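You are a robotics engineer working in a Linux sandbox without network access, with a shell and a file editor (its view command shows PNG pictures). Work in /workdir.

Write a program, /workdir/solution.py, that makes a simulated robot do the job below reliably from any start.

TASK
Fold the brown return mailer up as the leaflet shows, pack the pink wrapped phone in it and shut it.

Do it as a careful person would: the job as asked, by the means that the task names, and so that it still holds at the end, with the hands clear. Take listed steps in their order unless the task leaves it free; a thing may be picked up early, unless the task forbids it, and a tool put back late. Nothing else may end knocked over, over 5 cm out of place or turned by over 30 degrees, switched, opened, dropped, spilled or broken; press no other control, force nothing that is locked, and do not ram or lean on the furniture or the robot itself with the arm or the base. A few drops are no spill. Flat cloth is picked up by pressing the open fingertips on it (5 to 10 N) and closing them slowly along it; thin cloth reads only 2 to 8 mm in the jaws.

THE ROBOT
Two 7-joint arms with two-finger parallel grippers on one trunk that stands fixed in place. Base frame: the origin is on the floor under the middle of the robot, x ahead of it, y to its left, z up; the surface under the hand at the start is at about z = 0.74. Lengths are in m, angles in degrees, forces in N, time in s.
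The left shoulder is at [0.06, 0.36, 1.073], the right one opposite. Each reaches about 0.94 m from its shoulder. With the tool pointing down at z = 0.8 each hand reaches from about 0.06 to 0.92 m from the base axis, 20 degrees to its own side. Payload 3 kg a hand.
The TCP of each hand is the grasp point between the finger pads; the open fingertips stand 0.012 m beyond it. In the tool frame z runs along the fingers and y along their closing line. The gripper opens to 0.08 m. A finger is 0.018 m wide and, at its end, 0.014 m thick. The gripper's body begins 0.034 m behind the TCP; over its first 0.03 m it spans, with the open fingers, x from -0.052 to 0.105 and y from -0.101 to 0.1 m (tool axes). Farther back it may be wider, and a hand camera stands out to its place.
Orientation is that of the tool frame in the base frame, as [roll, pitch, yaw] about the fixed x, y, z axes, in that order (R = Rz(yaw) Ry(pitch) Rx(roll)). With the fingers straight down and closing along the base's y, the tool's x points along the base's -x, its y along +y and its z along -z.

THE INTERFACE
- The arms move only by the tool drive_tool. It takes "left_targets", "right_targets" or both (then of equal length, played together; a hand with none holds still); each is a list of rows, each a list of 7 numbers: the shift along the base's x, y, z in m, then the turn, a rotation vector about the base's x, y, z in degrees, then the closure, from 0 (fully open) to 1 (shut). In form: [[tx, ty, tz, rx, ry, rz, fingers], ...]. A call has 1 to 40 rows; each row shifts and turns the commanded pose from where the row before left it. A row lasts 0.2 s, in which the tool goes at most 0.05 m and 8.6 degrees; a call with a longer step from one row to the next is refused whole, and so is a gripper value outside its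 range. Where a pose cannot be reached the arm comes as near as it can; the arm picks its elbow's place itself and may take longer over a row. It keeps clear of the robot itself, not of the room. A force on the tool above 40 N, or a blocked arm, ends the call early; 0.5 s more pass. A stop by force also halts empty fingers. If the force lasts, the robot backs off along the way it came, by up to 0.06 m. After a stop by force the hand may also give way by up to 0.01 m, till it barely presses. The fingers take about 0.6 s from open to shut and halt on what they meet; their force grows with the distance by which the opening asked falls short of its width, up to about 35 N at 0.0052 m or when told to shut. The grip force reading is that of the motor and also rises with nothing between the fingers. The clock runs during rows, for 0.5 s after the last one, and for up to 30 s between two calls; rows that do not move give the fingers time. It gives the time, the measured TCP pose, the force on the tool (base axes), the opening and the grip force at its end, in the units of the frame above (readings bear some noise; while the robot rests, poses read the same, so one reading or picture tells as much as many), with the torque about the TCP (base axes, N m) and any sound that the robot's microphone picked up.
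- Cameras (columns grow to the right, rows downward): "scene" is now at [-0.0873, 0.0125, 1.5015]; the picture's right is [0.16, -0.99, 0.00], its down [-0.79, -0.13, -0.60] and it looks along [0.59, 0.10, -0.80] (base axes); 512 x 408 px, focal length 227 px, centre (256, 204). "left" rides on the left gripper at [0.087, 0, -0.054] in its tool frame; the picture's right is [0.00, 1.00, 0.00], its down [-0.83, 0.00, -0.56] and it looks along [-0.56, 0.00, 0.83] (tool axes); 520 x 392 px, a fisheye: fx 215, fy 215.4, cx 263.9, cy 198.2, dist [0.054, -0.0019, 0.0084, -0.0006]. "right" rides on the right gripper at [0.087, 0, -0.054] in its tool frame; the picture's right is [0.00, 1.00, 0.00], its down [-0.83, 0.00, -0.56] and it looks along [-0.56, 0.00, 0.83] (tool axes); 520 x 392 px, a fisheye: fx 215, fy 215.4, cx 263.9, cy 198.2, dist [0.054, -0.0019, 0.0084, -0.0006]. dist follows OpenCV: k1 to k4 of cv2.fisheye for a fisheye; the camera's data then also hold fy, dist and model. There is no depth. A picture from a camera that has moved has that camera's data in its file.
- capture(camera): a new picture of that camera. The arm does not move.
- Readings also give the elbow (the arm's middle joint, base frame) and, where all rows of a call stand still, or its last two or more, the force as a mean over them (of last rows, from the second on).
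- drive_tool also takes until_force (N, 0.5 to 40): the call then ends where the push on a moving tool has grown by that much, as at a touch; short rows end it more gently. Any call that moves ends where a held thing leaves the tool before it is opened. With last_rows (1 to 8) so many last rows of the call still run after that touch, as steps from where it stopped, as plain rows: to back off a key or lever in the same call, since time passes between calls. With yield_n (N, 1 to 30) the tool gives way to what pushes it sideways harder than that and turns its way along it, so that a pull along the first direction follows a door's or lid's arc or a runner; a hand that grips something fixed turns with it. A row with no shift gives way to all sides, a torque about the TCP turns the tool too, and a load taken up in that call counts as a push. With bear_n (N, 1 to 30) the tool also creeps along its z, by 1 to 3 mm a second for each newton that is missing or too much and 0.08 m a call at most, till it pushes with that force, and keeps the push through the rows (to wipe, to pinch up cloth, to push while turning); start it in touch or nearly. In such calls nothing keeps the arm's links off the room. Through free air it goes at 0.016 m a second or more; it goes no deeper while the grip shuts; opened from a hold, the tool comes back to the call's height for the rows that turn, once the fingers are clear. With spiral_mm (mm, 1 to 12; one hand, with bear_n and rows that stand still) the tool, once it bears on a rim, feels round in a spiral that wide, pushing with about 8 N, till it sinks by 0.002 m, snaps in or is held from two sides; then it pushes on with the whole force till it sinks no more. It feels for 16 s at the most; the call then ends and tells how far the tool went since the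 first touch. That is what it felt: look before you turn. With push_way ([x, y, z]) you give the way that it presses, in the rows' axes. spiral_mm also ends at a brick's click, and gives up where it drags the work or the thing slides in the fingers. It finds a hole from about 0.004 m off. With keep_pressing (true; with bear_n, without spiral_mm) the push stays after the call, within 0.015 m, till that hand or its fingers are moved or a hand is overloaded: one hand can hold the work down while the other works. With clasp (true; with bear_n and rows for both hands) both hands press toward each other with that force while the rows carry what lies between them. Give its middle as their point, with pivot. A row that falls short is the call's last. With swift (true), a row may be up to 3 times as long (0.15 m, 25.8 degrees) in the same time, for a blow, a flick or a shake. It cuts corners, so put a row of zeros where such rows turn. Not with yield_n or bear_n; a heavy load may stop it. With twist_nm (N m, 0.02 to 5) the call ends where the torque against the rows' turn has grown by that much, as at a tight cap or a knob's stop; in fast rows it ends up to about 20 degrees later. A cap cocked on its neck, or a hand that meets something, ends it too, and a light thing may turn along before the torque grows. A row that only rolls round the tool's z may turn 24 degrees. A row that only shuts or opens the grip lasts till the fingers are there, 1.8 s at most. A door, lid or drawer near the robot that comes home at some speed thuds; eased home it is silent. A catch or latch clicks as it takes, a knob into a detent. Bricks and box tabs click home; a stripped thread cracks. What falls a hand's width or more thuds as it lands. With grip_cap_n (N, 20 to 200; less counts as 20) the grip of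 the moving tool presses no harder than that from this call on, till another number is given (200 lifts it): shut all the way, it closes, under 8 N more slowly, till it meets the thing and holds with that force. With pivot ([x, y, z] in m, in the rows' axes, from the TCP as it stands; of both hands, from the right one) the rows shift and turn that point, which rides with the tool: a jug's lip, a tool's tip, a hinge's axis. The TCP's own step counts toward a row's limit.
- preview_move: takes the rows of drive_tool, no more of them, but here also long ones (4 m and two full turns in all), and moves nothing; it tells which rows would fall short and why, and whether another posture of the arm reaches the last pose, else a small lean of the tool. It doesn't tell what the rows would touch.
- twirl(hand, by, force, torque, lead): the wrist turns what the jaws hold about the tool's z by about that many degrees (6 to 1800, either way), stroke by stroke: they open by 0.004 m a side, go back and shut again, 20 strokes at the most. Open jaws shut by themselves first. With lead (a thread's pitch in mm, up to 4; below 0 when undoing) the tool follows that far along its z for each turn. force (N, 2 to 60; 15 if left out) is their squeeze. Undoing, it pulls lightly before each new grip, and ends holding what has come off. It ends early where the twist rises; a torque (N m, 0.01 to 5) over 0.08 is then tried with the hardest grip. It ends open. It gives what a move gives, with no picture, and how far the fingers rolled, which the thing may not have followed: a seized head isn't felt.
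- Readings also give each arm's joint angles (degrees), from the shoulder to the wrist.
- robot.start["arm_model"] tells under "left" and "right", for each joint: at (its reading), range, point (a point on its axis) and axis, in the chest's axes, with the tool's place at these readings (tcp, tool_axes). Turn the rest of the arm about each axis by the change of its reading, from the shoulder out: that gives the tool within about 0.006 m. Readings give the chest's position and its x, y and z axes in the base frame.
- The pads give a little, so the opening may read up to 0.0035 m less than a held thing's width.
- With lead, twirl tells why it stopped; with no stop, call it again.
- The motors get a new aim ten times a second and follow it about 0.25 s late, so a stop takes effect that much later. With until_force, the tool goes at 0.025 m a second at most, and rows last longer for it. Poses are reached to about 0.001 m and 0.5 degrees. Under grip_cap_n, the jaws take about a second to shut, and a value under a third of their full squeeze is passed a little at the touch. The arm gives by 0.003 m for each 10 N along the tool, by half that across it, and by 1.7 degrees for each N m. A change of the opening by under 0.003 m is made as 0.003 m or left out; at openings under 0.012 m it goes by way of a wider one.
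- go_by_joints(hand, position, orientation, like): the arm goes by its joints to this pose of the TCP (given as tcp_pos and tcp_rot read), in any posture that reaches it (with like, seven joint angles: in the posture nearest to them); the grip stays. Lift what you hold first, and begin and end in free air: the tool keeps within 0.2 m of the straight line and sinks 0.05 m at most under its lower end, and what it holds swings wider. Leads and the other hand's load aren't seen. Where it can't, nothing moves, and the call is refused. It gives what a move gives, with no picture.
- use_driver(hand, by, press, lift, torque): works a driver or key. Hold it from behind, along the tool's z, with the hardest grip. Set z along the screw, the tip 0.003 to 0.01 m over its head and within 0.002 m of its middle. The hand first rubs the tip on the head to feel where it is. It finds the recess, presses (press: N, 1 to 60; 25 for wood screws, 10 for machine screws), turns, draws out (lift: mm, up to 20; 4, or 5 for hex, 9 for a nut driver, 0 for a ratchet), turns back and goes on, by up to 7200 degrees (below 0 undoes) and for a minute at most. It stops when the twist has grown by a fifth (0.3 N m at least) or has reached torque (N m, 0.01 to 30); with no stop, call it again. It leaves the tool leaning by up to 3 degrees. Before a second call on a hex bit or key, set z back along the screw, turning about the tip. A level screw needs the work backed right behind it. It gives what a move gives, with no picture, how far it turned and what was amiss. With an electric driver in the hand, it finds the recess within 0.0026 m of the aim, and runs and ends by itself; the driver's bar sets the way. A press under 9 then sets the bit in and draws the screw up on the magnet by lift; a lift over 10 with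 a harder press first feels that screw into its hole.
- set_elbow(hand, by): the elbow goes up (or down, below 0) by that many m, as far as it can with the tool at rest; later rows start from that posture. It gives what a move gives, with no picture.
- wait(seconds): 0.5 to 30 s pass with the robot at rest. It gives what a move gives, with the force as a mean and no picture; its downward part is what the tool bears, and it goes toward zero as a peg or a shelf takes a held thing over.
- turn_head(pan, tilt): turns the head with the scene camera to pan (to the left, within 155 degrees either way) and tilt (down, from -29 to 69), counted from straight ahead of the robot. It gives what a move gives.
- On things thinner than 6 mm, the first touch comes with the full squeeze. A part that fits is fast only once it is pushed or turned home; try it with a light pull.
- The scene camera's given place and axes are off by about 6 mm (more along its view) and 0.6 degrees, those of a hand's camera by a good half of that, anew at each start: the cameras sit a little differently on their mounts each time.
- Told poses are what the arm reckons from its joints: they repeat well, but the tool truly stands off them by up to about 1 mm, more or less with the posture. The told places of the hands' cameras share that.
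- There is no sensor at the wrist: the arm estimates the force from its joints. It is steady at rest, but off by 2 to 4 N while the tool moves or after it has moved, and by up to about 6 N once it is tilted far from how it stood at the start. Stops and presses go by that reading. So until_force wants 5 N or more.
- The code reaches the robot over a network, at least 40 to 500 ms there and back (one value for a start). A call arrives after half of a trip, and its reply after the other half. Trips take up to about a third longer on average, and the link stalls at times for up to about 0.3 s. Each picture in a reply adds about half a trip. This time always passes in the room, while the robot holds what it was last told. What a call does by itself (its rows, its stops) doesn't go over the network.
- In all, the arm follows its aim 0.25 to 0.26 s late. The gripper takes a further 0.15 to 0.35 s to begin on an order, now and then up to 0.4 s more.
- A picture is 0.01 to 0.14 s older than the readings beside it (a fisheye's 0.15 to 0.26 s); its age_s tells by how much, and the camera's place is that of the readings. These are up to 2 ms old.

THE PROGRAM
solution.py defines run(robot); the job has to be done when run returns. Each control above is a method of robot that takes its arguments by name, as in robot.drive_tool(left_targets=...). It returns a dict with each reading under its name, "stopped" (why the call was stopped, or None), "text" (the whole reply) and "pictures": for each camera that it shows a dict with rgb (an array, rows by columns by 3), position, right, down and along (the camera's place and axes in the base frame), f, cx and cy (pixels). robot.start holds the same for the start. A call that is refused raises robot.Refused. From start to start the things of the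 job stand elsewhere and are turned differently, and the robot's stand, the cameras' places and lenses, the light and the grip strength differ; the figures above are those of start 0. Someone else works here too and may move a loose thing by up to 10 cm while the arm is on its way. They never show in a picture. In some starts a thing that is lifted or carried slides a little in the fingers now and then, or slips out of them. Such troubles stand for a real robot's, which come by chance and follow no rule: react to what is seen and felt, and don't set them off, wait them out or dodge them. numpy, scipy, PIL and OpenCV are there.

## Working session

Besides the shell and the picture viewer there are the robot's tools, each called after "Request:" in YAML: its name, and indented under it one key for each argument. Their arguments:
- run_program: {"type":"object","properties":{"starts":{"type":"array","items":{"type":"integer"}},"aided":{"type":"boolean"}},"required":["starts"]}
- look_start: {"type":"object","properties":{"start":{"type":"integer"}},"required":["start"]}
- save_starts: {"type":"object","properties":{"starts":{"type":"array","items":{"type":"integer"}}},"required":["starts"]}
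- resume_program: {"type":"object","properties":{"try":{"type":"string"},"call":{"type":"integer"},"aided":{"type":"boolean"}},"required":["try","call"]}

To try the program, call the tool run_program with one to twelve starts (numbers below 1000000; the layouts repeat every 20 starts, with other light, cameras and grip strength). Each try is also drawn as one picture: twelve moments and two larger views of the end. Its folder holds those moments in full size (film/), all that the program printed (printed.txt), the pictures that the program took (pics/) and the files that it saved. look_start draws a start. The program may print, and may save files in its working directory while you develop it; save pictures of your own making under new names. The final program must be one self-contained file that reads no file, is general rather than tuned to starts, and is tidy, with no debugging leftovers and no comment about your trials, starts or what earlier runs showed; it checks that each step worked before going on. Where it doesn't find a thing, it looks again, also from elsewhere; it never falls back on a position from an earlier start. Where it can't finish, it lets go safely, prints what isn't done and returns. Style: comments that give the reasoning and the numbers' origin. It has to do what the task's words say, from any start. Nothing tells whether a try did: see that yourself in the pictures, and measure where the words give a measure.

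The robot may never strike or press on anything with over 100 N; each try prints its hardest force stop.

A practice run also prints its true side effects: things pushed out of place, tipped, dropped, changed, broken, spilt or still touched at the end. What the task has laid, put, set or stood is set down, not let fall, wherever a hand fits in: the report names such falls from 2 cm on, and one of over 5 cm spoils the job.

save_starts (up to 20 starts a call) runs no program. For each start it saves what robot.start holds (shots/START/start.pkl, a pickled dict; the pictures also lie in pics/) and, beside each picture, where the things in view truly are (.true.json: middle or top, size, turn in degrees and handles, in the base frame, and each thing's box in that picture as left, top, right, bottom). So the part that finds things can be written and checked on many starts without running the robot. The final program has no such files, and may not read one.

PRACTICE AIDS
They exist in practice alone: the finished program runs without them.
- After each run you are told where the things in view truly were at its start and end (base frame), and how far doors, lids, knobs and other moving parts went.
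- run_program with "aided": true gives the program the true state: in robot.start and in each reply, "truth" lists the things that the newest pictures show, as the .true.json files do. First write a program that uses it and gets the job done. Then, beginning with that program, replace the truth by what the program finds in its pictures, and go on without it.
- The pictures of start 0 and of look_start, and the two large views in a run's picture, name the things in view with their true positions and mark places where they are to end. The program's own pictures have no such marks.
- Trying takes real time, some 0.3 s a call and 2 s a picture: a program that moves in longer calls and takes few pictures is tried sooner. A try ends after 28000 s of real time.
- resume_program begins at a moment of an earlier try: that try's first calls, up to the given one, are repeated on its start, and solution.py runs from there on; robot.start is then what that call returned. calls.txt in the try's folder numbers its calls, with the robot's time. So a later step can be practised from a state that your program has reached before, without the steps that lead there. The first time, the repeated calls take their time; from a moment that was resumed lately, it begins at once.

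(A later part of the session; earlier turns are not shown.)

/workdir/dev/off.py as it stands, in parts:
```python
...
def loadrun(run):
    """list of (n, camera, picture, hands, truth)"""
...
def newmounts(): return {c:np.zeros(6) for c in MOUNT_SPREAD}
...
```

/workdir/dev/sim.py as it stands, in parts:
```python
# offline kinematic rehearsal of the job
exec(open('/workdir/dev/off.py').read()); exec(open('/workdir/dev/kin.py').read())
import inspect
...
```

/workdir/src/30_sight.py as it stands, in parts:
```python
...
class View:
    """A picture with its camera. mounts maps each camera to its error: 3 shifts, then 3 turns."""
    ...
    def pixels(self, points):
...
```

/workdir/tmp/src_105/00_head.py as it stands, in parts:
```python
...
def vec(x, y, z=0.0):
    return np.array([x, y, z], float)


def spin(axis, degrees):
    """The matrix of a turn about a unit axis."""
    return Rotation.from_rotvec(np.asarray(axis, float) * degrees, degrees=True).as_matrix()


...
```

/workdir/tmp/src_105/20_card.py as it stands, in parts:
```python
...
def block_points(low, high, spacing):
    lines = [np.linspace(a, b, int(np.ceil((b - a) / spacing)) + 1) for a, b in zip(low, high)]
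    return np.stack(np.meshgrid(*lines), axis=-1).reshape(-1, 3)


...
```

Request:
run_program:
  starts: [14,18,39,23,25,27]
  aided: true

```text
start 14: the program ran to its end; ended at 1020 s after 594 calls; force stops 2, the hardest at 43 N; side effects: none; picture: runs/106_start14/film.png
truly, at the start (base frame, m): brown return mailer middle [0.422, 0.246, 0.741], turned -151.0 degrees; pink wrapped phone middle [0.46, -0.082, 0.751], turned -178.0 degrees; brown return mailer inside top [0.424, 0.242, 0.743], turned -151.0 degrees; brown return mailer tuck flap middle [0.527, 0.058, 0.741], turned to -0.0 degrees (shut 90.0, open 0.0); brown return mailer right lid wing middle [0.409, 0.069, 0.741], turned to 0.0 degrees (shut 90.0, open 0.0); brown return mailer left front ear middle [0.485, 0.364, 0.741], turned to -0.0 degrees (shut 90.0, open 0.0); brown return mailer front wall middle [0.386, 0.31, 0.741], turned to 0.0 degrees (shut 90.0, open 0.0); brown return mailer lid middle [0.494, 0.118, 0.741], turned to -0.0 degrees (shut 90.0, open 0.0); brown return mailer left outer wall middle [0.524, 0.302, 0.741], turned to -0.0 degrees (shut 90.0, open 0.0); leaflet middle [0.706, 0.124, 0.873], turned -89.0 degrees; brown return mailer left wall top middle [0.546, 0.315, 0.741], turned to 0.0 degrees (shut 90.0, open 0.0); brown return mailer left inner wall middle [0.568, 0.327, 0.741], turned to 0.0 degrees (shut 90.0, open 0.0); brown return mailer right back ear middle [0.36, 0.128, 0.741], turned to 0.0 degrees (shut 90.0, open 0.0); brown return mailer right front ear middle [0.289, 0.255, 0.741], turned to -0.0 degrees (shut 90.0, open 0.0); brown return mailer back wall middle [0.459, 0.181, 0.741], turned to -0.0 degrees (shut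 90.0, open 0.0); brown return mailer left lid wing middle [0.58, 0.164, 0.741], turned to 0.0 degrees (shut 90.0, open 0.0)
truly, at the end (base frame, m): brown return mailer inside top [0.363, 0.071, 0.743], turned -90.0 degrees; brown return mailer right wall top middle [0.359, -0.019, 0.787], turned to 87.5 degrees (shut 90.0, open 0.0); brown return mailer left wall top middle [0.358, 0.161, 0.786], turned to 92.1 degrees (shut 90.0, open 0.0); brown return mailer left outer wall middle [0.358, 0.164, 0.764], turned to 89.4 degrees (shut 90.0, open 0.0); brown return mailer right outer wall middle [0.359, -0.023, 0.764], turned to 89.4 degrees (shut 90.0, open 0.0); brown return mailer left lid wing middle [0.358, 0.149, 0.769], turned to 103.3 degrees (shut 90.0, open 0.0); brown return mailer right lid wing middle [0.359, -0.007, 0.769], turned to 103.3 degrees (shut 90.0, open 0.0); brown return mailer right inner wall middle [0.359, -0.016, 0.765], turned to 91.6 degrees (shut 90.0, open 0.0); brown return mailer left inner wall middle [0.358, 0.157, 0.765], turned to 87.0 degrees (shut 90.0, open 0.0); brown return mailer lid middle [0.359, 0.071, 0.784], turned to 91.2 degrees (shut 90.0, open 0.0); brown return mailer back wall middle [0.41, 0.071, 0.764], turned to 91.4 degrees (shut 90.0, open 0.0); brown return mailer front wall middle [0.307, 0.071, 0.764], turned to 89.1 degrees (shut 90.0, open 0.0); red front shell middle [0.464, -0.318, 0.751], turned -90.0 degrees; white keypad middle [0.324, -0.318, 0.756], turned -90.0 degrees; leaflet middle [0.714, 0.097, 0.873], turned -89.0 degrees; green keypad board middle [0.464, -0.403, 0.754], turned -90.0 degrees
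truly, parts that move: brown return mailer tuck flap turns from 90 (shut) to 0 (open) degrees: -0 at the start, -0 to 119.3 on the way, 88.2 at the end; brown return mailer right lid wing turns from 90 (shut) to 0 (open) degrees: 0 at the start, -0.1 to 172 on the way, 103.3 at the end; brown return mailer left front ear turns from 90 (shut) to 0 (open) degrees: -0 at the start, -25.2 to 166.4 on the way, 89.4 at the end; brown return mailer front wall turns from 90 (shut) to 0 (open) degrees: 0 at the start, 0 to 145 on the way, 89.1 at the end; brown return mailer lid turns from 90 (shut) to 0 (open) degrees: -0 at the start, -64.5 to 91.2 on the way, 91.2 at the end; brown return mailer left outer wall turns from 90 (shut) to 0 (open) degrees: -0 at the start, -0.7 to 90.6 on the way, 89.4 at the end; brown return mailer left wall top turns from 90 (shut) to 0 (open) degrees: 0 at the start, -0.3 to 99.2 on the way, 92.1 at the end; brown return mailer left inner wall turns from 90 (shut) to 0 (open) degrees: 0 at the start, 0 to 109.6 on the way, 87 at the end
  spots ['400,110', '435,170', '360,70'] tab 740.5,740.4
 2:n52 423,246,-151   ; 2:n75 401,30,-164   ; 2:n91 408,-11,173   ; 2:n115 420,10,91   ;  glance -0.3,0.2,0.6 -> -0.1,0.7,1.0; 2:n136 383,37,15   ; 2:n154 402,110,1   ; 3:n178 401,114,1   fwall=86/86; 4:n208 401,114,1   bwall=86/88; 5:n231 440,170,-97   ; 6:n267 441,170,-97   ; 7:n297 440,170,-97   ;Trying again to roll the side walls over: stopped in row 7 (left hand): the force on the tool passed its limit at 40 N (the readings are from after the stop); the commanded pose is now the measured one
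 8:n321 446,182,-96 err 0.5,-0.5,0.8  Rtop=-32/1 Rinn=37/1; 8:n368 444,181,-96   Rtop=90/88; 9:n417 443,182,-95   Ltop=90/94;Trying again to pack the phone: stopped in row 37 (right hand): the force on the tool passed its limit at 43 N (the readings are from after the stop); the commanded pose is now the measured one
 10:n447 462,194,-92   ; 10:n476 459,194,-92   ; 11:n501 359,70,-90   ; 12:n531 363,73,-93   ; 13:n561 365,70,-90   tuck=61/61; 14:n594 360,71,-90   lid=91/91;DONE

start 18: the program ran to its end; ended at 912 s after 538 calls; force stops 1, the hardest at 42 N; side effects: none; picture: runs/106_start18/film.png
truly, at the start (base frame, m): brown return mailer middle [0.59, 0.121, 0.741], turned 167.0 degrees; pink wrapped phone middle [0.801, -0.131, 0.751], turned -29.0 degrees; brown return mailer inside top [0.589, 0.117, 0.743], turned 167.0 degrees; brown return mailer right front ear middle [0.497, 0.217, 0.741], turned to -0.0 degrees (shut 90.0, open 0.0); brown return mailer right wall top middle [0.452, 0.152, 0.741], turned to 0.0 degrees (shut 90.0, open 0.0); brown return mailer right inner wall middle [0.427, 0.158, 0.741], turned to 0.0 degrees (shut 90.0, open 0.0); brown return mailer right outer wall middle [0.477, 0.147, 0.741], turned to -0.0 degrees (shut 90.0, open 0.0); brown return mailer front wall middle [0.607, 0.193, 0.741], turned to 0.0 degrees (shut 90.0, open 0.0); brown return mailer tuck flap middle [0.542, -0.089, 0.741], turned to -0.0 degrees (shut 90.0, open 0.0); brown return mailer right back ear middle [0.465, 0.075, 0.741], turned to 0.0 degrees (shut 90.0, open 0.0); brown return mailer lid middle [0.558, -0.022, 0.741], turned to -0.0 degrees (shut 90.0, open 0.0); brown return mailer right lid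 wing middle [0.462, -0.002, 0.741], turned to 0.0 degrees (shut 90.0, open 0.0); brown return mailer back wall middle [0.574, 0.049, 0.741], turned to -0.0 degrees (shut 90.0, open 0.0); brown return mailer left front ear middle [0.715, 0.167, 0.741], turned to -0.0 degrees (shut 90.0, open 0.0); brown return mailer left lid wing middle [0.653, -0.045, 0.741], turned to 0.0 degrees (shut 90.0, open 0.0); brown return mailer left outer wall middle [0.703, 0.095, 0.741], turned to -0.0 degrees (shut 90.0, open 0.0)
truly, at the end (base frame, m): brown return mailer right wall top middle [0.457, 0.039, 0.787], turned to 82.5 degrees (shut 90.0, open 0.0); brown return mailer left wall top middle [0.455, 0.22, 0.786], turned to 94.6 degrees (shut 90.0, open 0.0); brown return mailer right outer wall middle [0.457, 0.036, 0.764], turned to 89.4 degrees (shut 90.0, open 0.0); brown return mailer right inner wall middle [0.457, 0.043, 0.766], turned to 96.5 degrees (shut 90.0, open 0.0); brown return mailer left outer wall middle [0.455, 0.223, 0.764], turned to 89.4 degrees (shut 90.0, open 0.0); brown return mailer left lid wing middle [0.455, 0.208, 0.769], turned to 103.3 degrees (shut 90.0, open 0.0); brown return mailer left inner wall middle [0.455, 0.216, 0.764], turned to 84.5 degrees (shut 90.0, open 0.0); brown return mailer lid middle [0.456, 0.129, 0.784], turned to 91.0 degrees (shut 90.0, open 0.0); brown return mailer back wall middle [0.507, 0.13, 0.764], turned to 91.5 degrees (shut 90.0, open 0.0); brown return mailer front wall middle [0.404, 0.129, 0.764], turned to 89.0 degrees (shut 90.0, open 0.0); magnifying glass middle [0.672, 0.615, 0.749], turned -128.0 degrees; leaflet middle [0.875, 0.358, 0.873], turned -43.0 degrees
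truly, parts that move: brown return mailer right front ear turns from 90 (shut) to 0 (open) degrees: -0 at the start, -25.4 to 165.9 on the way, 89.4 at the end; brown return mailer right wall top turns from 90 (shut) to 0 (open) degrees: 0 at the start, 0 to 98.5 on the way, 82.5 at the end; brown return mailer right inner wall turns from 90 (shut) to 0 (open) degrees: 0 at the start, 0 to 108.9 on the way, 96.5 at the end; brown return mailer right outer wall turns from 90 (shut) to 0 (open) degrees: -0 at the start, -0 to 90.6 on the way, 89.4 at the end; brown return mailer front wall turns from 90 (shut) to 0 (open) degrees: 0 at the start, 0 to 145.1 on the way, 89 at the end; brown return mailer tuck flap turns from 90 (shut) to 0 (open) degrees: -0 at the start, -0.8 to 115.4 on the way, 88.4 at the end; brown return mailer right back ear turns from 90 (shut) to 0 (open) degrees: 0 at the start, -20.8 to 163 on the way, 89.4 at the end; brown return mailer lid turns from 90 (shut) to 0 (open) degrees: -0 at the start, -62 to 91 on the way, 91 at the end
  spots ['510,170', '465,260', '460,130'] tab 740.2,740.7
 2:n52 591,123,167   ; 2:n75 538,84,-105   ; 2:n103 522,195,-10   ; 2:n120 514,178,-4   ; 3:n144 517,183,-4   fwall=86/87; 4:n172 517,181,-5   bwall=82/86; 5:n197 472,263,-90 err 0.5,2.5,-0.3  ; 6:n230 474,263,-90   ; 7:n258 474,263,-90   ; 8:n308 474,265,-90   Rtop=90/82; 9:n347 473,265,-89   Ltop=90/95;Trying again to pack the phone: stopped in row 2 (right hand): the force on the tool passed its limit at 42 N (the readings are from after the stop); the commanded pose is now the measured one
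 10:n379 490,279,-87   ; 10:n411 490,279,-86   ; 11:n435 459,130,-90   ; 12:n464 462,133,-94   ; 13:n500 464,131,-91   tuck=57/59; 14:n538 457,131,-89 err 1.1,2.3,-0.4  lid=90/91;DONE

start 39: the program ran to its end; ended at 783 s after 470 calls; force stops 1, the hardest at 40 N; side effects: none; picture: runs/106_start39/film.png
truly, at the start (base frame, m): brown return mailer middle [0.358, 0.084, 0.741], turned -77.0 degrees; pink wrapped phone middle [0.436, -0.154, 0.751], turned 120.0 degrees; brown return mailer inside top [0.362, 0.085, 0.743], turned -77.0 degrees; red front shell middle [0.464, -0.318, 0.751], turned -90.0 degrees; brown return mailer left lid wing middle [0.48, 0.213, 0.741], turned to 0.0 degrees (shut 90.0, open 0.0); leaflet middle [0.736, 0.17, 0.873], turned -98.0 degrees; brown return mailer tuck flap middle [0.568, 0.133, 0.741], turned to -0.0 degrees (shut 90.0, open 0.0); brown return mailer left back ear middle [0.403, 0.21, 0.741], turned to 0.0 degrees (shut 90.0, open 0.0); brown return mailer lid middle [0.501, 0.118, 0.741], turned to -0.0 degrees (shut 90.0, open 0.0); green keypad board middle [0.464, -0.403, 0.754], turned -90.0 degrees; tape dispenser middle [0.81, -0.23, 0.776], turned -98.0 degrees; brown return mailer back wall middle [0.43, 0.101, 0.741], turned to -0.0 degrees (shut 90.0, open 0.0); large parts board middle [0.406, -0.404, 0.746], turned -90.0 degrees; brown return mailer left wall top middle [0.326, 0.222, 0.741], turned to 0.0 degrees (shut 90.0, open 0.0); brown return mailer left inner wall middle [0.32, 0.247, 0.741], turned to 0.0 degrees (shut 90.0, open 0.0); brown return mailer left outer wall middle [0.332, 0.197, 0.741], turned to -0.0 degrees (shut 90.0, open 0.0)
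truly, at the end (base frame, m): brown return mailer middle [0.501, 0.178, 0.741], turned -63.0 degrees; pink wrapped phone middle [0.255, 0.186, 0.751], turned 60.0 degrees; brown return mailer inside top [0.505, 0.18, 0.743], turned -63.0 degrees; brown return mailer left lid wing middle [0.505, 0.29, 0.838], turned to -1.5 degrees (shut 90.0, open 0.0); brown return mailer tuck flap middle [0.55, 0.203, 0.905], turned to 1.1 degrees (shut 90.0, open 0.0); brown return mailer right lid wing middle [0.593, 0.115, 0.838], turned to -0.1 degrees (shut 90.0, open 0.0); brown return mailer right wall top middle [0.542, 0.098, 0.786], turned to 92.2 degrees (shut 90.0, open 0.0); brown return mailer lid middle [0.548, 0.202, 0.836], turned to -0.9 degrees (shut 90.0, open 0.0); brown return mailer left wall top middle [0.46, 0.259, 0.786], turned to 93.4 degrees (shut 90.0, open 0.0); brown return mailer right outer wall middle [0.544, 0.095, 0.764], turned to 89.4 degrees (shut 90.0, open 0.0); brown return mailer right inner wall middle [0.54, 0.101, 0.765], turned to 86.9 degrees (shut 90.0, open 0.0); brown return mailer left outer wall middle [0.459, 0.262, 0.764], turned to 89.4 degrees (shut 90.0, open 0.0); brown return mailer left inner wall middle [0.462, 0.255, 0.764], turned to 85.6 degrees (shut 90.0, open 0.0); brown return mailer front wall middle [0.455, 0.155, 0.764], turned to 90.1 degrees (shut 90.0, open 0.0); brown return mailer back wall middle [0.547, 0.202, 0.764], turned to 89.5 degrees (shut 90.0, open 0.0); leaflet middle [0.738, 0.176, 0.873], turned -98.0 degrees
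truly, parts that move: brown return mailer left lid wing turns from 90 (shut) to 0 (open) degrees: 0 at the start, -1.7 to 0.1 on the way, -1.5 at the end; brown return mailer tuck flap turns from 90 (shut) to 0 (open) degrees: -0 at the start, -0 to 2.2 on the way, 1.1 at the end; brown return mailer left back ear turns from 90 (shut) to 0 (open) degrees: 0 at the start, -28.6 to 164.6 on the way, 89.4 at the end; brown return mailer lid turns from 90 (shut) to 0 (open) degrees: -0 at the start, -4.2 to 8 on the way, -0.9 at the end; brown return mailer back wall turns from 90 (shut) to 0 (open) degrees: -0 at the start, -0 to 148.3 on the way, 89.5 at the end; brown return mailer left wall top turns from 90 (shut) to 0 (open) degrees: 0 at the start, -0.2 to 99.3 on the way, 93.4 at the end; brown return mailer left inner wall turns from 90 (shut) to 0 (open) degrees: 0 at the start, 0 to 107.1 on the way, 85.6 at the end; brown return mailer left outer wall turns from 90 (shut) to 0 (open) degrees: -0 at the start, -0.5 to 90.6 on the way, 89.4 at the end
  spots ['420,110', '455,140', '370,80'] tab 740.3,740.6
 2:n52 358,85,-77   ; 2:n75 398,-8,-7   ; 2:n91 418,103,-0   ; 3:n116 418,106,-0   fwall=85/87; 4:n143 418,105,-1   bwall=89/88; 5:n169 455,141,-90   ; 6:n206 457,141,-90   ; 7:n237 456,141,-90   ; 8:n286 456,142,-90   Rtop=90/92; 9:n339 454,142,-90   Ltop=90/94;Trying again to pack the phone: stopped in row 37 (right hand): the force on the tool passed its limit at 40 N (the readings are from after the stop); the commanded pose is now the measured one
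 10:n366 502,179,-63   ; 10:n383 502,180,-63   ;Trying again to pack the phone: a pose is out of reach
 10:n427 501,178,-63   ;Trying again to pack the phone: a pose is out of reach
 10:n470 501,178,-63   ;NOT DONE pack the phone it does not work after several tries

start 23: the program ran to its end; ended at 928 s after 511 calls; force stops 0; side effects: none; picture: runs/106_start23/film.png
truly, at the start (base frame, m): brown return mailer middle [0.469, 0.141, 0.741], turned -39.0 degrees; pink wrapped phone middle [0.502, -0.094, 0.751], turned 8.0 degrees; brown return mailer inside top [0.472, 0.144, 0.743], turned -39.0 degrees; brown return mailer left lid wing middle [0.488, 0.317, 0.741], turned to 0.0 degrees (shut 90.0, open 0.0); brown return mailer tuck flap middle [0.606, 0.307, 0.741], turned to -0.0 degrees (shut 90.0, open 0.0); brown return mailer lid middle [0.562, 0.254, 0.741], turned to -0.0 degrees (shut 90.0, open 0.0); brown return mailer left back ear middle [0.429, 0.268, 0.741], turned to 0.0 degrees (shut 90.0, open 0.0); red front shell middle [0.564, -0.218, 0.751], turned -90.0 degrees; brown return mailer back wall middle [0.516, 0.198, 0.741], turned to -0.0 degrees (shut 90.0, open 0.0); green keypad board middle [0.564, -0.303, 0.754], turned -90.0 degrees; brown return mailer right lid wing middle [0.639, 0.193, 0.741], turned to 0.0 degrees (shut 90.0, open 0.0); brown return mailer left outer wall middle [0.38, 0.214, 0.741], turned to -0.0 degrees (shut 90.0, open 0.0); brown return mailer left wall top middle [0.36, 0.23, 0.741], turned to 0.0 degrees (shut 90.0, open 0.0); brown return mailer left inner wall middle [0.34, 0.246, 0.741], turned to 0.0 degrees (shut 90.0, open 0.0); white keypad middle [0.424, -0.218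, 0.756], turned -90.0 degrees; large parts board middle [0.506, -0.304, 0.746], turned -90.0 degrees
truly, at the end (base frame, m): brown return mailer inside top [0.431, 0.108, 0.743], turned -90.0 degrees; brown return mailer right wall top middle [0.427, 0.018, 0.787], turned to 83.5 degrees (shut 90.0, open 0.0); brown return mailer left wall top middle [0.428, 0.199, 0.786], turned to 90.7 degrees (shut 90.0, open 0.0); brown return mailer right outer wall middle [0.427, 0.015, 0.764], turned to 89.4 degrees (shut 90.0, open 0.0); brown return mailer left outer wall middle [0.428, 0.202, 0.764], turned to 89.4 degrees (shut 90.0, open 0.0); brown return mailer right lid wing middle [0.427, 0.03, 0.769], turned to 103.3 degrees (shut 90.0, open 0.0); brown return mailer right inner wall middle [0.427, 0.022, 0.766], turned to 95.5 degrees (shut 90.0, open 0.0); brown return mailer left lid wing middle [0.427, 0.187, 0.769], turned to 103.3 degrees (shut 90.0, open 0.0); brown return mailer left inner wall middle [0.428, 0.195, 0.765], turned to 88.4 degrees (shut 90.0, open 0.0); brown return mailer lid middle [0.428, 0.108, 0.784], turned to 91.1 degrees (shut 90.0, open 0.0); brown return mailer back wall middle [0.478, 0.108, 0.764], turned to 91.5 degrees (shut 90.0, open 0.0); brown return mailer front wall middle [0.375, 0.109, 0.764], turned to 89.0 degrees (shut 90.0, open 0.0); white keypad middle [0.424, -0.218, 0.756], turned -90.0 degrees; red front shell middle [0.564, -0.218, 0.751], turned -90.0 degrees; small display middle [0.424, -0.303, 0.755], turned -90.0 degrees; large parts board middle [0.506, -0.304, 0.746], turned -90.0 degrees
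truly, parts that move: brown return mailer left lid wing turns from 90 (shut) to 0 (open) degrees: 0 at the start, -0.7 to 172 on the way, 103.3 at the end; brown return mailer tuck flap turns from 90 (shut) to 0 (open) degrees: -0 at the start, -1 to 118.7 on the way, 88.3 at the end; brown return mailer lid turns from 90 (shut) to 0 (open) degrees: -0 at the start, -63.8 to 91.1 on the way, 91.1 at the end; brown return mailer left back ear turns from 90 (shut) to 0 (open) degrees: 0 at the start, -24.2 to 165.4 on the way, 89.4 at the end; brown return mailer back wall turns from 90 (shut) to 0 (open) degrees: -0 at the start, -0 to 146.3 on the way, 91.5 at the end; brown return mailer right lid wing turns from 90 (shut) to 0 (open) degrees: 0 at the start, 0 to 172 on the way, 103.3 at the end; brown return mailer left outer wall turns from 90 (shut) to 0 (open) degrees: -0 at the start, -0.8 to 90.6 on the way, 89.4 at the end; brown return mailer left wall top turns from 90 (shut) to 0 (open) degrees: 0 at the start, -0.2 to 99.4 on the way, 90.7 at the end
  spots ['460,110', '465,190', '430,110'] tab 740.2,739.6
 2:n53 469,142,-39   ; 2:n70 461,134,-26   ; 2:n87 461,112,1   ; 3:n111 462,112,1   fwall=1/0; 3:n136 464,116,1   fwall=87/87; 4:n165 463,116,0   bwall=85/87; 5:n190 468,192,-90   ; 6:n225 469,192,-90   ; 7:n254 469,192,-90   ; 8:n308 468,192,-90   Rtop=90/84; 9:n356 465,194,-90   Ltop=90/91; 10:n387 464,194,-90   ; 11:n412 428,110,-90   ; 12:n445 431,113,-94   ; 13:n478 433,110,-91   tuck=60/61; 14:n511 426,110,-90   lid=91/91;DONE

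start 25: the program ran to its end; ended at 1039 s after 509 calls; force stops 0; side effects: none; picture: runs/106_start25/film.png
truly, at the start (base frame, m): brown return mailer middle [0.392, 0.106, 0.741], turned -113.0 degrees; pink wrapped phone middle [0.368, -0.133, 0.751], turned 164.0 degrees; brown return mailer inside top [0.396, 0.104, 0.743], turned -113.0 degrees; brown return mailer left inner wall middle [0.456, 0.26, 0.741], turned to 0.0 degrees (shut 90.0, open 0.0); red front shell middle [0.514, -0.368, 0.751], turned -90.0 degrees; brown return mailer left wall top middle [0.447, 0.237, 0.741], turned to 0.0 degrees (shut 90.0, open 0.0); brown return mailer left back ear middle [0.502, 0.181, 0.741], turned to 0.0 degrees (shut 90.0, open 0.0); brown return mailer left outer wall middle [0.437, 0.213, 0.741], turned to -0.0 degrees (shut 90.0, open 0.0); brown return mailer left lid wing middle [0.566, 0.139, 0.741], turned to 0.0 degrees (shut 90.0, open 0.0); brown return mailer right lid wing middle [0.491, -0.041, 0.741], turned to 0.0 degrees (shut 90.0, open 0.0); brown return mailer left front ear middle [0.368, 0.237, 0.741], turned to -0.0 degrees (shut 90.0, open 0.0); green keypad board middle [0.514, -0.453, 0.754], turned -90.0 degrees; brown return mailer tuck flap middle [0.59, 0.023, 0.741], turned to -0.0 degrees (shut 90.0, open 0.0); white keypad middle [0.374, -0.368, 0.756], turned -90.0 degrees; tape dispenser middle [0.86, -0.28, 0.776], turned -98.0 degrees; brown return mailer back wall middle [0.46, 0.077, 0.741], turned to -0.0 degrees (shut 90.0, open 0.0)
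truly, at the end (base frame, m): brown return mailer inside top [0.42, 0.092, 0.743], turned -89.0 degrees; brown return mailer right wall top middle [0.418, 0.002, 0.787], turned to 88.6 degrees (shut 90.0, open 0.0); brown return mailer left wall top middle [0.415, 0.183, 0.786], turned to 91.2 degrees (shut 90.0, open 0.0); brown return mailer right outer wall middle [0.418, -0.001, 0.764], turned to 89.4 degrees (shut 90.0, open 0.0); brown return mailer left outer wall middle [0.415, 0.186, 0.764], turned to 89.4 degrees (shut 90.0, open 0.0); brown return mailer right lid wing middle [0.417, 0.014, 0.769], turned to 103.3 degrees (shut 90.0, open 0.0); brown return mailer left lid wing middle [0.414, 0.171, 0.769], turned to 103.3 degrees (shut 90.0, open 0.0); brown return mailer right inner wall middle [0.418, 0.006, 0.765], turned to 90.5 degrees (shut 90.0, open 0.0); brown return mailer left inner wall middle [0.415, 0.179, 0.765], turned to 87.9 degrees (shut 90.0, open 0.0); brown return mailer lid middle [0.417, 0.092, 0.784], turned to 90.9 degrees (shut 90.0, open 0.0); brown return mailer back wall middle [0.467, 0.093, 0.764], turned to 91.6 degrees (shut 90.0, open 0.0); brown return mailer front wall middle [0.364, 0.091, 0.764], turned to 89.0 degrees (shut 90.0, open 0.0); white keypad middle [0.374, -0.368, 0.756], turned -90.0 degrees; red front shell middle [0.514, -0.368, 0.751], turned -90.0 degrees; leaflet middle [0.773, 0.061, 0.873], turned -76.0 degrees; small display middle [0.374, -0.453, 0.755], turned -90.0 degrees
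truly, parts that move: brown return mailer left inner wall turns from 90 (shut) to 0 (open) degrees: 0 at the start, 0 to 99.8 on the way, 87.9 at the end; brown return mailer left wall top turns from 90 (shut) to 0 (open) degrees: 0 at the start, -0.3 to 99.3 on the way, 91.2 at the end; brown return mailer left back ear turns from 90 (shut) to 0 (open) degrees: 0 at the start, -27.8 to 164.9 on the way, 89.4 at the end; brown return mailer left outer wall turns from 90 (shut) to 0 (open) degrees: -0 at the start, -0.7 to 90.6 on the way, 89.4 at the end; brown return mailer left lid wing turns from 90 (shut) to 0 (open) degrees: 0 at the start, -0.3 to 172 on the way, 103.3 at the end; brown return mailer right lid wing turns from 90 (shut) to 0 (open) degrees: 0 at the start, -0.1 to 172 on the way, 103.3 at the end; brown return mailer left front ear turns from 90 (shut) to 0 (open) degrees: -0 at the start, -27.9 to 166.1 on the way, 89.4 at the end; brown return mailer tuck flap turns from 90 (shut) to 0 (open) degrees: -0 at the start, -0.2 to 118.5 on the way, 88.5 at the end
  spots ['450,110', '475,90', '420,90'] tab 739.9,740.0
 2:n50 392,107,-113   ; 2:n78 399,-9,-7   ; 2:n96 451,108,0   ; 3:n121 452,116,-0   fwall=1/0; 3:n145 452,120,-0   fwall=86/87; 4:n173 452,120,-1   bwall=87/88; 5:n197 477,90,-90   ; 6:n232 478,91,-90   ; 7:n267 479,91,-90   ; 8:n317 478,90,-90   Rtop=90/89; 9:n359 477,91,-90   Ltop=90/91; 10:n390 476,91,-90   ; 11:n413 419,91,-90   ; 12:n443 421,94,-93   ; 13:n476 423,92,-89   tuck=59/61; 14:n509 415,93,-89   lid=92/91;DONE

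start 27: the program ran to its end; ended at 891 s after 482 calls; force stops 0; side effects: none; picture: runs/106_start27/film.png
truly, at the start (base frame, m): brown return mailer middle [0.462, 0.134, 0.741], turned -22.0 degrees; pink wrapped phone middle [0.508, -0.071, 0.751], turned 84.0 degrees; brown return mailer inside top [0.463, 0.137, 0.743], turned -22.0 degrees; brown return mailer tuck flap middle [0.541, 0.333, 0.741], turned to -0.0 degrees (shut 90.0, open 0.0); brown return mailer lid middle [0.516, 0.27, 0.741], turned to -0.0 degrees (shut 90.0, open 0.0); brown return mailer left lid wing middle [0.426, 0.307, 0.741], turned to 0.0 degrees (shut 90.0, open 0.0); brown return mailer back wall middle [0.489, 0.203, 0.741], turned to -0.0 degrees (shut 90.0, open 0.0); brown return mailer right lid wing middle [0.607, 0.235, 0.741], turned to 0.0 degrees (shut 90.0, open 0.0); brown return mailer left back ear middle [0.385, 0.243, 0.741], turned to 0.0 degrees (shut 90.0, open 0.0); brown return mailer right back ear middle [0.592, 0.16, 0.741], turned to 0.0 degrees (shut 90.0, open 0.0); leaflet middle [0.765, 0.195, 0.873], turned -97.0 degrees; brown return mailer left outer wall middle [0.354, 0.177, 0.741], turned to -0.0 degrees (shut 90.0, open 0.0); brown return mailer left wall top middle [0.33, 0.186, 0.741], turned to 0.0 degrees (shut 90.0, open 0.0); brown return mailer right front ear middle [0.539, 0.025, 0.741], turned to -0.0 degrees (shut 90.0, open 0.0); brown return mailer left inner wall middle [0.307, 0.196, 0.741], turned to 0.0 degrees (shut 90.0, open 0.0); red front shell middle [0.514, -0.268, 0.751], turned -90.0 degrees
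truly, at the end (base frame, m): brown return mailer left wall top middle [0.404, 0.202, 0.786], turned to 91.0 degrees (shut 90.0, open 0.0); brown return mailer right wall top middle [0.402, 0.022, 0.787], turned to 88.5 degrees (shut 90.0, open 0.0); brown return mailer left outer wall middle [0.404, 0.206, 0.764], turned to 89.4 degrees (shut 90.0, open 0.0); brown return mailer left lid wing middle [0.403, 0.191, 0.769], turned to 103.3 degrees (shut 90.0, open 0.0); brown return mailer right outer wall middle [0.402, 0.019, 0.764], turned to 89.4 degrees (shut 90.0, open 0.0); brown return mailer left inner wall middle [0.404, 0.199, 0.765], turned to 88.1 degrees (shut 90.0, open 0.0); brown return mailer right lid wing middle [0.402, 0.034, 0.769], turned to 103.3 degrees (shut 90.0, open 0.0); brown return mailer right inner wall middle [0.402, 0.026, 0.765], turned to 90.6 degrees (shut 90.0, open 0.0); brown return mailer lid middle [0.403, 0.112, 0.784], turned to 91.1 degrees (shut 90.0, open 0.0); brown return mailer back wall middle [0.454, 0.112, 0.764], turned to 91.5 degrees (shut 90.0, open 0.0); brown return mailer front wall middle [0.351, 0.113, 0.764], turned to 89.0 degrees (shut 90.0, open 0.0); white keypad middle [0.374, -0.268, 0.756], turned -90.0 degrees; red front shell middle [0.514, -0.268, 0.751], turned -90.0 degrees; small display middle [0.374, -0.353, 0.755], turned -90.0 degrees; leaflet middle [0.768, 0.195, 0.873], turned -96.0 degrees; large parts board middle [0.456, -0.354, 0.746], turned -90.0 degrees
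truly, parts that move: brown return mailer tuck flap turns from 90 (shut) to 0 (open) degrees: -0 at the start, -0.8 to 120.1 on the way, 88.3 at the end; brown return mailer lid turns from 90 (shut) to 0 (open) degrees: -0 at the start, -61.4 to 91.1 on the way, 91.1 at the end; brown return mailer left lid wing turns from 90 (shut) to 0 (open) degrees: 0 at the start, -0.4 to 172 on the way, 103.3 at the end; brown return mailer back wall turns from 90 (shut) to 0 (open) degrees: -0 at the start, -0 to 147.8 on the way, 91.5 at the end; brown return mailer right lid wing turns from 90 (shut) to 0 (open) degrees: 0 at the start, -0.1 to 172 on the way, 103.3 at the end; brown return mailer left back ear turns from 90 (shut) to 0 (open) degrees: 0 at the start, -27.8 to 164 on the way, 89.4 at the end; brown return mailer right back ear turns from 90 (shut) to 0 (open) degrees: 0 at the start, -27.8 to 161.8 on the way, 89.4 at the end; brown return mailer left outer wall turns from 90 (shut) to 0 (open) degrees: -0 at the start, -0.9 to 90.6 on the way, 89.4 at the end
  spots ['450,110', '465,140', '410,110'] tab 739.9,739.6
 2:n53 460,134,-22   ; 2:n70 403,118,-25   ; 2:n86 449,110,1   ; 3:n111 449,113,1   fwall=86/88; 4:n141 449,112,0   bwall=88/88; 5:n166 466,140,-91   ; 6:n203 466,140,-90   ; 7:n234 466,140,-90   ; 8:n286 465,140,-91   Rtop=90/88; 9:n327 462,141,-91   Ltop=90/91; 10:n358 460,141,-92   ; 11:n383 408,111,-90   ; 12:n417 409,113,-94 err -2.4,0.9,-0.5  ; 13:n450 409,110,-90   tuck=61/62; 14:n481 402,113,-90   lid=92/91;DONE
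```

```bash
cd /workdir; export OMP_NUM_THREADS=1; for a in "106_start14 428 446" "106_start18 358 378" "106_start39 350 366"; do echo == $a; python3 tmp/lg.py $a | grep -v go_b | cut -c1-200; done; cat > tmp/tr.py <<'E'
import json,glob,sys,numpy as np
from scipy.spatial.transform import Rotation
# tr.py run name [a b]: track of a thing (box frame for the phone)
run=glob.glob('/workdir/runs/'+sys.argv[1])[0]; a,b=(int(x) for x in (sys.argv[3:5] or (0,9999))); last=None; M=None
for l in open(run+'/log.jsonl'):
    e=json.loads(l)
    for t in e.get('truth',[]):
        if t['name']=='brown return mailer': M=t
    for t in e.get('truth',[]):
        if t['name'].endswith(sys.argv[2]) and a<=e['n']<=b:
            c=1000*np.array(t['centre'])-(0,0,740); y=t['yaw']
            if 'phone' in sys.argv[2]: c=Rotation.from_euler('z',-M['yaw'],degrees=True).apply(c-np.r_[1000*np.array(M['centre'][:2]),0]); y=(y-M['yaw']+90)%180-90
            v=np.r_[c,y,t.get('tilt',0)]
            if last is None or np.abs(v-last).max()>1.5: print(e['n'],np.round(v).astype(int).tolist(),end='; '); last=v
print()
E
python3 tmp/tr.py 106_start14 leaflet; python3 tmp/tr.py 106_start14 "wrapped phone" 428 480;python3 tmp/tr.py 106_start18 "wrapped phone" 358 411; python3 tmp/tr.py 106_start39 "wrapped phone" 350 470; for s in 39 27 25; do python3 tmp/tr.py 106_start$s leaflet; done
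```

```text
== 106_start14 428 446
428 driv 740 l:-65,-51,41 F1,3,1 w3 r:386,206,222 F-2,-1,0 w80  Ltop=94 Linn=85 Lout=89 fwall=89 bwall=89 Rfear=89 Rinn=92 Rtop=88 Rout=89 | 443,182,-95
429 driv 742 l:-65,-51,41 F1,2,0 w3 r:386,205,99 F-1,-0,-0 w80  | 443,182,-95
431 driv 744 l:-65,-51,41 F1,2,1 w3 r:386,204,24 F-1,-0,-0 w80  | 443,182,-95
432 driv 746 l:-65,-51,41 F1,2,0 w3 r:385,204,24 F-1,-1,0 w55  | 443,182,-95
433 driv 748 r:385,203,56 F-2,0,-3 w55  | 443,182,-95
434 driv 755 l:-64,-52,43 F3,13,0 w4 r:31,-79,75 F-4,-10,-1 w56  fwall=91 | 472,201,-87 stopped in row 37 (right hand): the force on the tool passed its limit at 43 N (the readings are from after the 
435 driv 763 l:-65,-52,42 F0,2,0 w3 r:412,168,55 F-2,-2,-3 w56  | 463,194,-92
436 driv 764 l:-65,-53,42 F0,2,0 w3 r:411,169,27 F0,-2,9 w56  | 463,194,-92
437 driv 766 l:-65,-52,42 F-0,2,0 w3 r:411,168,27 F-1,-1,-0 w63  | 463,194,-92
438 driv 768 r:413,167,72 F-1,-0,-2 w63  | 463,194,-92
439 driv 770 l:-65,-51,42 F-0,2,0 w17 r:412,168,72 F-1,-0,-2 w63  | 462,194,-92
440 driv 773 l:-97,-54,220 F1,1,-0 w17 r:412,168,72 F-1,0,-1 w63  | 462,194,-92
441 driv 775 r:412,168,72 F-1,0,-1 w77  | 462,194,-92
442 driv 777 l:-96,-53,220 F1,-0,0 w17 r:412,169,220 F-1,-0,-2 w77  | 462,194,-92
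443 driv 779 l:-120,-27,219 F1,1,0 w80 r:293,90,221 F-2,1,-1 w80  | 462,194,-92
444 driv 782 l:-144,-1,219 F2,0,0 w80 r:174,10,220 F-1,-0,-0 w80  | 462,194,-92
== 106_start18 358 378
358 driv 614 l:-68,-53,41 F-2,-1,3 w3 r:281,168,221 F1,-1,1 w80  Ltop=95 Linn=84 Lout=89 fwall=89 bwall=89 Rfear=89 Rinn=96 Rtop=82 Rout=89 | 473,263,-90
359 driv 617 l:-67,-53,41 F-2,0,1 w3 r:406,321,221 F0,-1,0 w80  | 473,264,-90
360 driv 619 l:-68,-53,41 F-2,1,-0 w3 r:406,320,98 F-0,-0,-1 w80  | 473,263,-90
362 driv 621 l:-68,-53,41 F-1,0,-0 w3 r:410,314,23 F-1,0,-1 w80  | 473,263,-90
363 driv 623 l:-68,-53,41 F-2,0,-0 w3 r:410,314,23 F-1,-0,-0 w55  | 473,263,-90
364 driv 624 l:-68,-53,41 F-2,1,-0 w3 r:410,314,54 F1,-1,-2 w55  | 473,263,-90
365 driv 633 l:-68,-49,43 F-1,35,-0 w9 r:21,-87,73 F1,-37,6 w57  fwall=92 Lwing=-2 lid=-5 | 503,294,-69
366 driv 634 l:-69,-52,43 F-3,13,-2 w4 r:28,-80,73 F1,-14,1 w56  lid=-1 | 501,287,-80 stopped in row 2 (right hand): the force on the tool passed its limit at 42 N (the readings are from after the sto
367 driv 642 l:-68,-53,43 F-2,0,-1 w3 r:446,272,54 F1,-1,-1 w56  | 491,278,-86
368 driv 644 l:-69,-53,43 F-2,1,-1 w3 r:446,274,30 F1,-1,11 w56  | 491,277,-86
369 driv 646 l:-69,-53,43 F-2,0,-1 w3 r:446,274,30 F1,-0,1 w63  | 491,277,-86
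370 driv 648 l:-69,-53,43 F-2,1,-1 w3 r:446,273,73 F-2,-0,-1 w63  | 491,277,-86
371 driv 649 l:-68,-52,43 F-2,1,-1 w17 r:441,283,72 F-2,-0,-0 w63  | 489,277,-87
372 driv 652 l:-100,-56,219 F-1,-0,-1 w17 r:441,283,72 F-2,-1,-1 w63  | 489,277,-87
373 driv 654 l:-100,-55,220 F-1,-0,-1 w17 r:441,283,73 F-3,-0,-1 w77  | 489,277,-87
374 driv 656 l:-100,-55,220 F-1,0,-0 w17 r:440,283,222 F-1,0,0 w77  | 489,277,-87
375 driv 658 l:-124,-19,220 F-0,-1,-1 w80 r:306,141,222 F0,-0,1 w80  | 489,277,-87
376 driv 661 l:-149,16,220 F-0,-0,-1 w80 r:172,-1,221 F-0,0,-1 w80  | 489,277,-87
== 106_start39 350 366
350 driv 605 l:-66,-52,41 F0,-1,-0 w3 r:382,166,220 F1,-0,2 w80  Ltop=94 Linn=85 Lout=89 fwall=89 bwall=89 Rfear=89 Rinn=87 Rtop=92 Rout=89 | 453,141,-90
352 driv 608 l:-66,-52,41 F-0,-0,-1 w3 r:381,167,98 F0,-1,3 w80  | 453,141,-90
354 driv 610 l:-66,-52,41 F0,1,0 w3 r:380,165,23 F2,0,1 w80  | 453,141,-90
355 driv 611 l:-66,-52,41 F0,2,-1 w3 r:380,165,23 F2,-0,2 w55  | 453,141,-90
356 driv 613 l:-66,-52,41 F-0,0,-1 w3 r:380,164,55 F2,1,1 w55  | 453,141,-90
357 driv 621 l:-78,-50,42 F-1,5,-1 w11 r:33,-66,52 F4,-6,3 w0  Lwing=-2 bwall=88 lid=-4 | 492,174,-63 stopped in row 37 (right hand): the force on the tool passed its limit at 40 N (the readings are f
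358 driv 623 l:-76,-54,42 F-0,-1,-0 w26 r:36,-69,52 F2,0,1 w0  lid=-2 | 496,177,-65 left hand out of reach, approached as far as the arm can: row 1 (row 1: the arm can't take that pose from this postu
359 driv 625 l:-76,-54,42 F-0,-1,-0 w40  | 496,177,-65
360 driv 628 l:-105,-54,219 F0,-0,-1 w40 r:36,-69,52 F2,1,1 w0  | 496,177,-65
361 driv 629 l:-107,-56,219 F1,-0,-1 w40 r:32,-76,52 F2,1,1 w14  | 502,179,-63
362 driv 632 l:-108,-56,219 F1,-0,-1 w40 r:31,-75,220 F1,-1,2 w14  | 502,179,-63
363 driv 633 l:-119,27,220 F-0,-1,1 w80 r:165,-110,221 F2,0,2 w80  | 502,179,-63
0 [706, 124, 133, -89, 0]; 417 [714, 97, 133, -89, 0]; 
428 [386, 211, 11, -85, 0]; 433 [385, 210, 43, -85, 0]; 434 [22, -80, 58, 1, 6]; 435 [411, 176, 38, -85, 4]; 436 [411, 178, 11, -85, 0]; 454 [411, 181, 11, -85, 0]; 461 [411, 180, 43, -85, 0]; 462 [16, 1, 30, -1, 1]; 463 [6, 2, 16, -1, 1]; 464 [6, 2, 14, -1, 0]; 
358 [415, 320, 11, 60, 0]; 364 [414, 320, 42, 60, 0]; 365 [10, -86, 55, -11, 3]; 366 [19, -82, 54, -1, 5]; 367 [451, 280, 36, 58, 2]; 368 [451, 281, 11, 58, 1]; 371 [447, 291, 11, 59, 0]; 388 [452, 282, 11, 58, 0]; 389 [447, 290, 11, 59, 0]; 395 [447, 290, 43, 59, 0]; 396 [16, -17, 58, -2, 0]; 397 [13, -2, 27, -1, 1]; 398 [4, 1, 14, -1, 1]; 399 [2, 1, 14, -1, 0]; 
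350 [373, 161, 11, 30, 0]; 356 [374, 160, 43, 30, 0]; 357 [23, -127, 12, -43, 0]; 358 [28, -133, 11, -41, 0]; 361 [23, -141, 11, -43, 0]; 372 [23, -140, 40, -44, 1]; 373 [-117, -217, 40, -57, 1]; 374 [-118, -217, 11, -57, 0]; 
0 [736, 170, 133, -98, 0]; 339 [738, 176, 133, -98, 0]; 
0 [765, 195, 133, -97, 0]; 73 [768, 195, 133, -96, 0]; 
359 [773, 61, 133, -76, 0]; 
```

```bash
cd /workdir; python3 - <<'E'
import json
for run,a,b in(('106_start14',300,420),('106_start39',280,342),('106_start27',50,76)):
    print(run,end=' '); last=None
    for l in open('/workdir/runs/%s/log.jsonl'%run):
        e=json.loads(l)
        if a<=e['n']<=b:
            t=[t for t in e.get('truth',[]) if t['name']=='leaflet']; v=t and ([round(1000*x) for x in t[0]['centre'][:2]],t[0]['yaw'])
            if v!=last: print(e['n'],v or '-',end='; '); last=v
    print()
E
python3 tmp/lg.py 106_start14 298 322 | grep -v go_b | cut -c1-200; python3 tmp/lg.py 106_start14 368 417 -b | grep -v go_b | cut -c1-130
```

```text
106_start14 300 -; 417 ([714, 97], -89.0); 
106_start39 280 -; 339 ([738, 176], -98.0); 
106_start27 50 -; 56 ([765, 195], -97.0); 57 -; 73 ([768, 195], -96.0); 
302 driv 542 l:-91,-62,221 F0,1,1 w48 r:232,-20,221 F-2,1,-1 w0  fwall=79 | 440,170,-97
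303 driv 544 l:-92,-62,148 F0,1,2 w48 r:232,-20,123 F-2,0,0 w0  | 440,170,-97
308 driv 547 l:-61,-53,38 F1,0,3 w48 r:232,-20,123 F-2,-0,-2 w0  bwall=75 | 440,170,-97
309 driv 549 l:-60,-53,39 F1,1,2 w3 r:233,-20,123 F-2,-0,-2 w0  fwall=88 | 440,171,-97
310 driv 552 l:-61,-52,39 F0,1,2 w3 r:218,-25,23 F-2,-1,-2 w0  | 440,171,-96
311 driv 553 l:-59,-31,81 F0,0,-0 w3 r:219,-27,23 F-2,-1,-3 w0  | 446,171,-97
312 driv 555 l:-59,-31,80 F1,0,-0 w3 r:195,-27,23 F-1,-0,-2 w0  | 446,171,-97
313 driv 557 l:-60,-52,40 F-2,1,1 w3 r:195,-25,23 F0,0,-2 w0  Rinn=5 Rtop=6 Rout=9 | 441,172,-96 stopped in row 7 (left hand): the force on the tool passed its limit at 40 N (the readings are from aft
314 driv 558 l:-49,-56,40 F-1,1,1 w17 r:205,-24,23 F-2,-0,-2 w0  Rinn=1 Rtop=1 Rout=1 | 445,182,-97
315 driv 561 l:-74,-59,220 F0,1,-0 w17 r:205,-24,23 F-2,-0,-1 w0  | 445,182,-97
316 driv 562 r:205,-24,23 F-2,-0,-1 w14  | 445,182,-97
317 driv 565 l:-74,-59,220 F0,1,0 w17 r:232,-24,220 F-2,-1,-2 w14  | 445,182,-97
318 driv 567 l:-154,-9,221 F1,1,0 w80 r:163,29,220 F-1,-1,-1 w80  | 445,182,-97
322 driv 570 l:-90,-64,221 F1,0,-0 w48 r:233,-18,220 F-2,0,-1 w0  | 445,182,-97
371 driv 651 l:446,413,221 F1,-1,1 w0 r:372,96,221 F0,2,-2 w48  fwall=88 | 443,181,-96
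372 driv 652 l:445,412,124 F1,-2,1 w0 r:372,96,148 F0,2,-0 w48  | 443,181,-96
379 driv 658 l:446,413,124 F0,-2,0 w0 r:385,126,38 F2,2,-0 w48  | 443,181,-96
380 driv 660 r:385,126,38 F2,2,-0 w3  | 444,181,-96
381 driv 662 l:445,400,23 F1,-3,1 w0 r:385,126,38 F1,2,-0 w3  | 444,181,-96
382 driv 664 l:445,400,23 F1,-2,1 w0 r:413,123,81 F-2,4,-3 w3  | 450,180,-96
383 driv 666 l:442,375,23 F2,0,0 w0 r:413,123,81 F-1,3,-2 w3  | 450,180,-96
384 driv 668 l:442,375,23 F0,1,1 w0 r:386,125,38 F1,1,2 w3  Linn=5 Ltop=6 Lout=10 | 445,180,-96
385 driv 671 l:444,392,58 F1,-2,1 w0 r:385,125,38 F-0,3,4 w3  Linn=1 Ltop=1 Lout=23 | 443,181,-96
386 driv 674 l:468,408,34 F1,-1,2 w44 r:385,126,38 F-1,1,6 w3  | 443,182,-96
387 driv 679 l:453,263,61 F1,0,4 w43 r:385,125,38 F-1,-0,6 w3  Ltop=80 Linn=10 Lout=91 Lbear=90 Lfear=90 | 444,181,-96
388 driv 681 l:452,260,39 F1,-1,6 w36 r:385,126,38 F-0,2,3 w3  Linn=30 Ltop=99 | 444,181,-96
389 driv 682 l:452,261,31 F-1,-3,4 w30 r:385,126,38 F0,2,2 w3  Linn=45 | 444,182,-96
390 driv 684 l:452,263,27 F-0,-2,5 w25 r:385,126,38 F0,3,5 w3  Linn=55 | 444,182,-96
391 driv 685 l:453,265,25 F-1,-2,12 w23 r:385,126,38 F0,2,3 w3  Linn=61 Lout=89 Ltop=98 | 444,182,-96
392 driv 687 l:453,266,26 F-2,-2,17 w18 r:385,126,38 F0,3,2 w3  Linn=86 Ltop=80 | 444,182,-96
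393 driv 688 l:453,269,25 F-2,-8,6 w18 r:386,127,38 F1,7,4 w3  | 444,183,-96
394 driv 689 l:454,271,26 F0,-1,2 w9 r:385,127,38 F-0,2,-0 w3  Linn=110 Ltop=71 | 444,182,-96 stopped in row 2 (left hand): the he
395 driv 690 l:454,271,26 F-3,-0,18 w9 r:385,127,38 F0,3,-1 w3  | 444,182,-96
396 driv 692 l:454,271,25 F-0,-0,1 w16 r:385,127,38 F-1,2,-1 w3  | 444,182,-96
397 driv 694 l:453,271,21 F-0,-1,2 w11 r:385,127,38 F-0,2,-1 w3  Linn=108 | 444,182,-96
398 driv 695 l:454,271,25 F0,-1,1 w16 r:385,127,38 F-1,2,-0 w3  | 444,182,-96
399 driv 698 l:454,271,22 F0,-3,4 w11 r:385,127,38 F-1,3,-1 w3  | 444,182,-96
400 driv 699 l:454,271,25 F0,-2,0 w16 r:386,126,38 F-1,2,-0 w3  | 444,182,-96
401 driv 701 l:453,271,21 F-1,-1,2 w10 r:385,126,38 F-1,1,-1 w3  Linn=100 Ltop=80 | 444,182,-96 heard: click
402 driv 702 l:453,271,21 F-1,-1,1 w26 r:386,127,38 F-1,2,-1 w3  | 444,182,-96
403 driv 704 l:453,271,79 F0,-1,0 w26 r:385,127,38 F-1,2,-1 w3  | 444,182,-96
404 driv 705 l:446,277,76 F2,-2,-0 w0 r:385,126,38 F-1,2,-1 w3  | 444,182,-96
405 driv 708 l:447,278,59 F-3,1,21 w0 r:385,126,38 F-0,1,-1 w3  Ltop=94 Lout=91 Linn=85 | 444,182,-96
406 driv 709 l:454,357,142 F-1,-2,-1 w0 r:385,126,38 F-0,2,-1 w3  | 444,182,-96
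407 driv 711 l:454,356,142 F-1,-2,-1 w0 r:385,126,38 F-0,2,-1 w40  | 443,182,-96
408 driv 712 l:454,356,142 F-1,-1,-1 w0 r:382,107,78 F0,2,-2 w40  | 443,182,-96
412 driv 721 l:454,357,221 F0,-2,-0 w0 r:382,106,222 F1,1,-1 w40  | 443,182,-96
413 driv 723 l:456,349,221 F1,-2,1 w80 r:420,64,222 F-1,2,-2 w80  | 443,182,-96
414 driv 725 l:458,340,221 F1,1,-1 w80 r:459,22,221 F-1,3,-2 w80  | 443,182,-96
```

```bash
cd /workdir; export OMP_NUM_THREADS=1; cat > tmp/lf.py <<'E'
# lf.py run : shift of the leaflet between successive scene pictures (px), by its textured face
exec(open('/workdir/dev/off.py').read())
D=[d for d in loadrun(sys.argv[1]) if d[1]=='scene']; M=newmounts()
L=[json.loads(l) for l in open(glob.glob('/workdir/runs/'+sys.argv[1])[0]+'/log.jsonl')]
t=next(t for e in L for t in e.get('truth',[]) if t['name']=='leaflet')
v0=View('scene',D[0][2],D[0][3],M); g0=cv2.cvtColor(D[0][2]['rgb'],cv2.COLOR_RGB2GRAY)
box=block_points(vec(-170,-60,-120),vec(170,60,130),20)@spin(Z,t['yaw']).T+np.multiply(t['centre'],1000)
mask=np.zeros(g0.shape,np.uint8); cv2.fillConvexPoly(mask,cv2.convexHull(v0.pixels(box).astype(np.int32)),1)
P=cv2.goodFeaturesToTrack(g0,150,0.02,3,mask=mask*(~v0.hidden)); last=np.zeros(2)
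for n,c,p,h,T in D[1:]:
    if np.abs(np.subtract(p['along'],D[0][2]['along'])).max()>.01: continue
    g=cv2.cvtColor(p['rgb'],cv2.COLOR_RGB2GRAY); Q,st,err=cv2.calcOpticalFlowPyrLK(g0,g,P,None,winSize=(11,11),maxLevel=2)
    ok=(st[:,0]>0)&(err[:,0]<7)
    if ok.sum()<12: continue
    d=np.median((Q-P)[ok,0],0)
    if np.abs(d-last).max()>.35: print(n,np.round(d*4).astype(int).tolist(),end='mm; '); last=d
print()
E
for s in 14 39 27 18 23 25; do echo -n "$s: "; python3 tmp/lf.py 106_start$s; done
```

```text
14: 
39: 204 [-5, -2]mm; 
27: 
18: 
23: 
25: 275 [8, -1]mm; 
```

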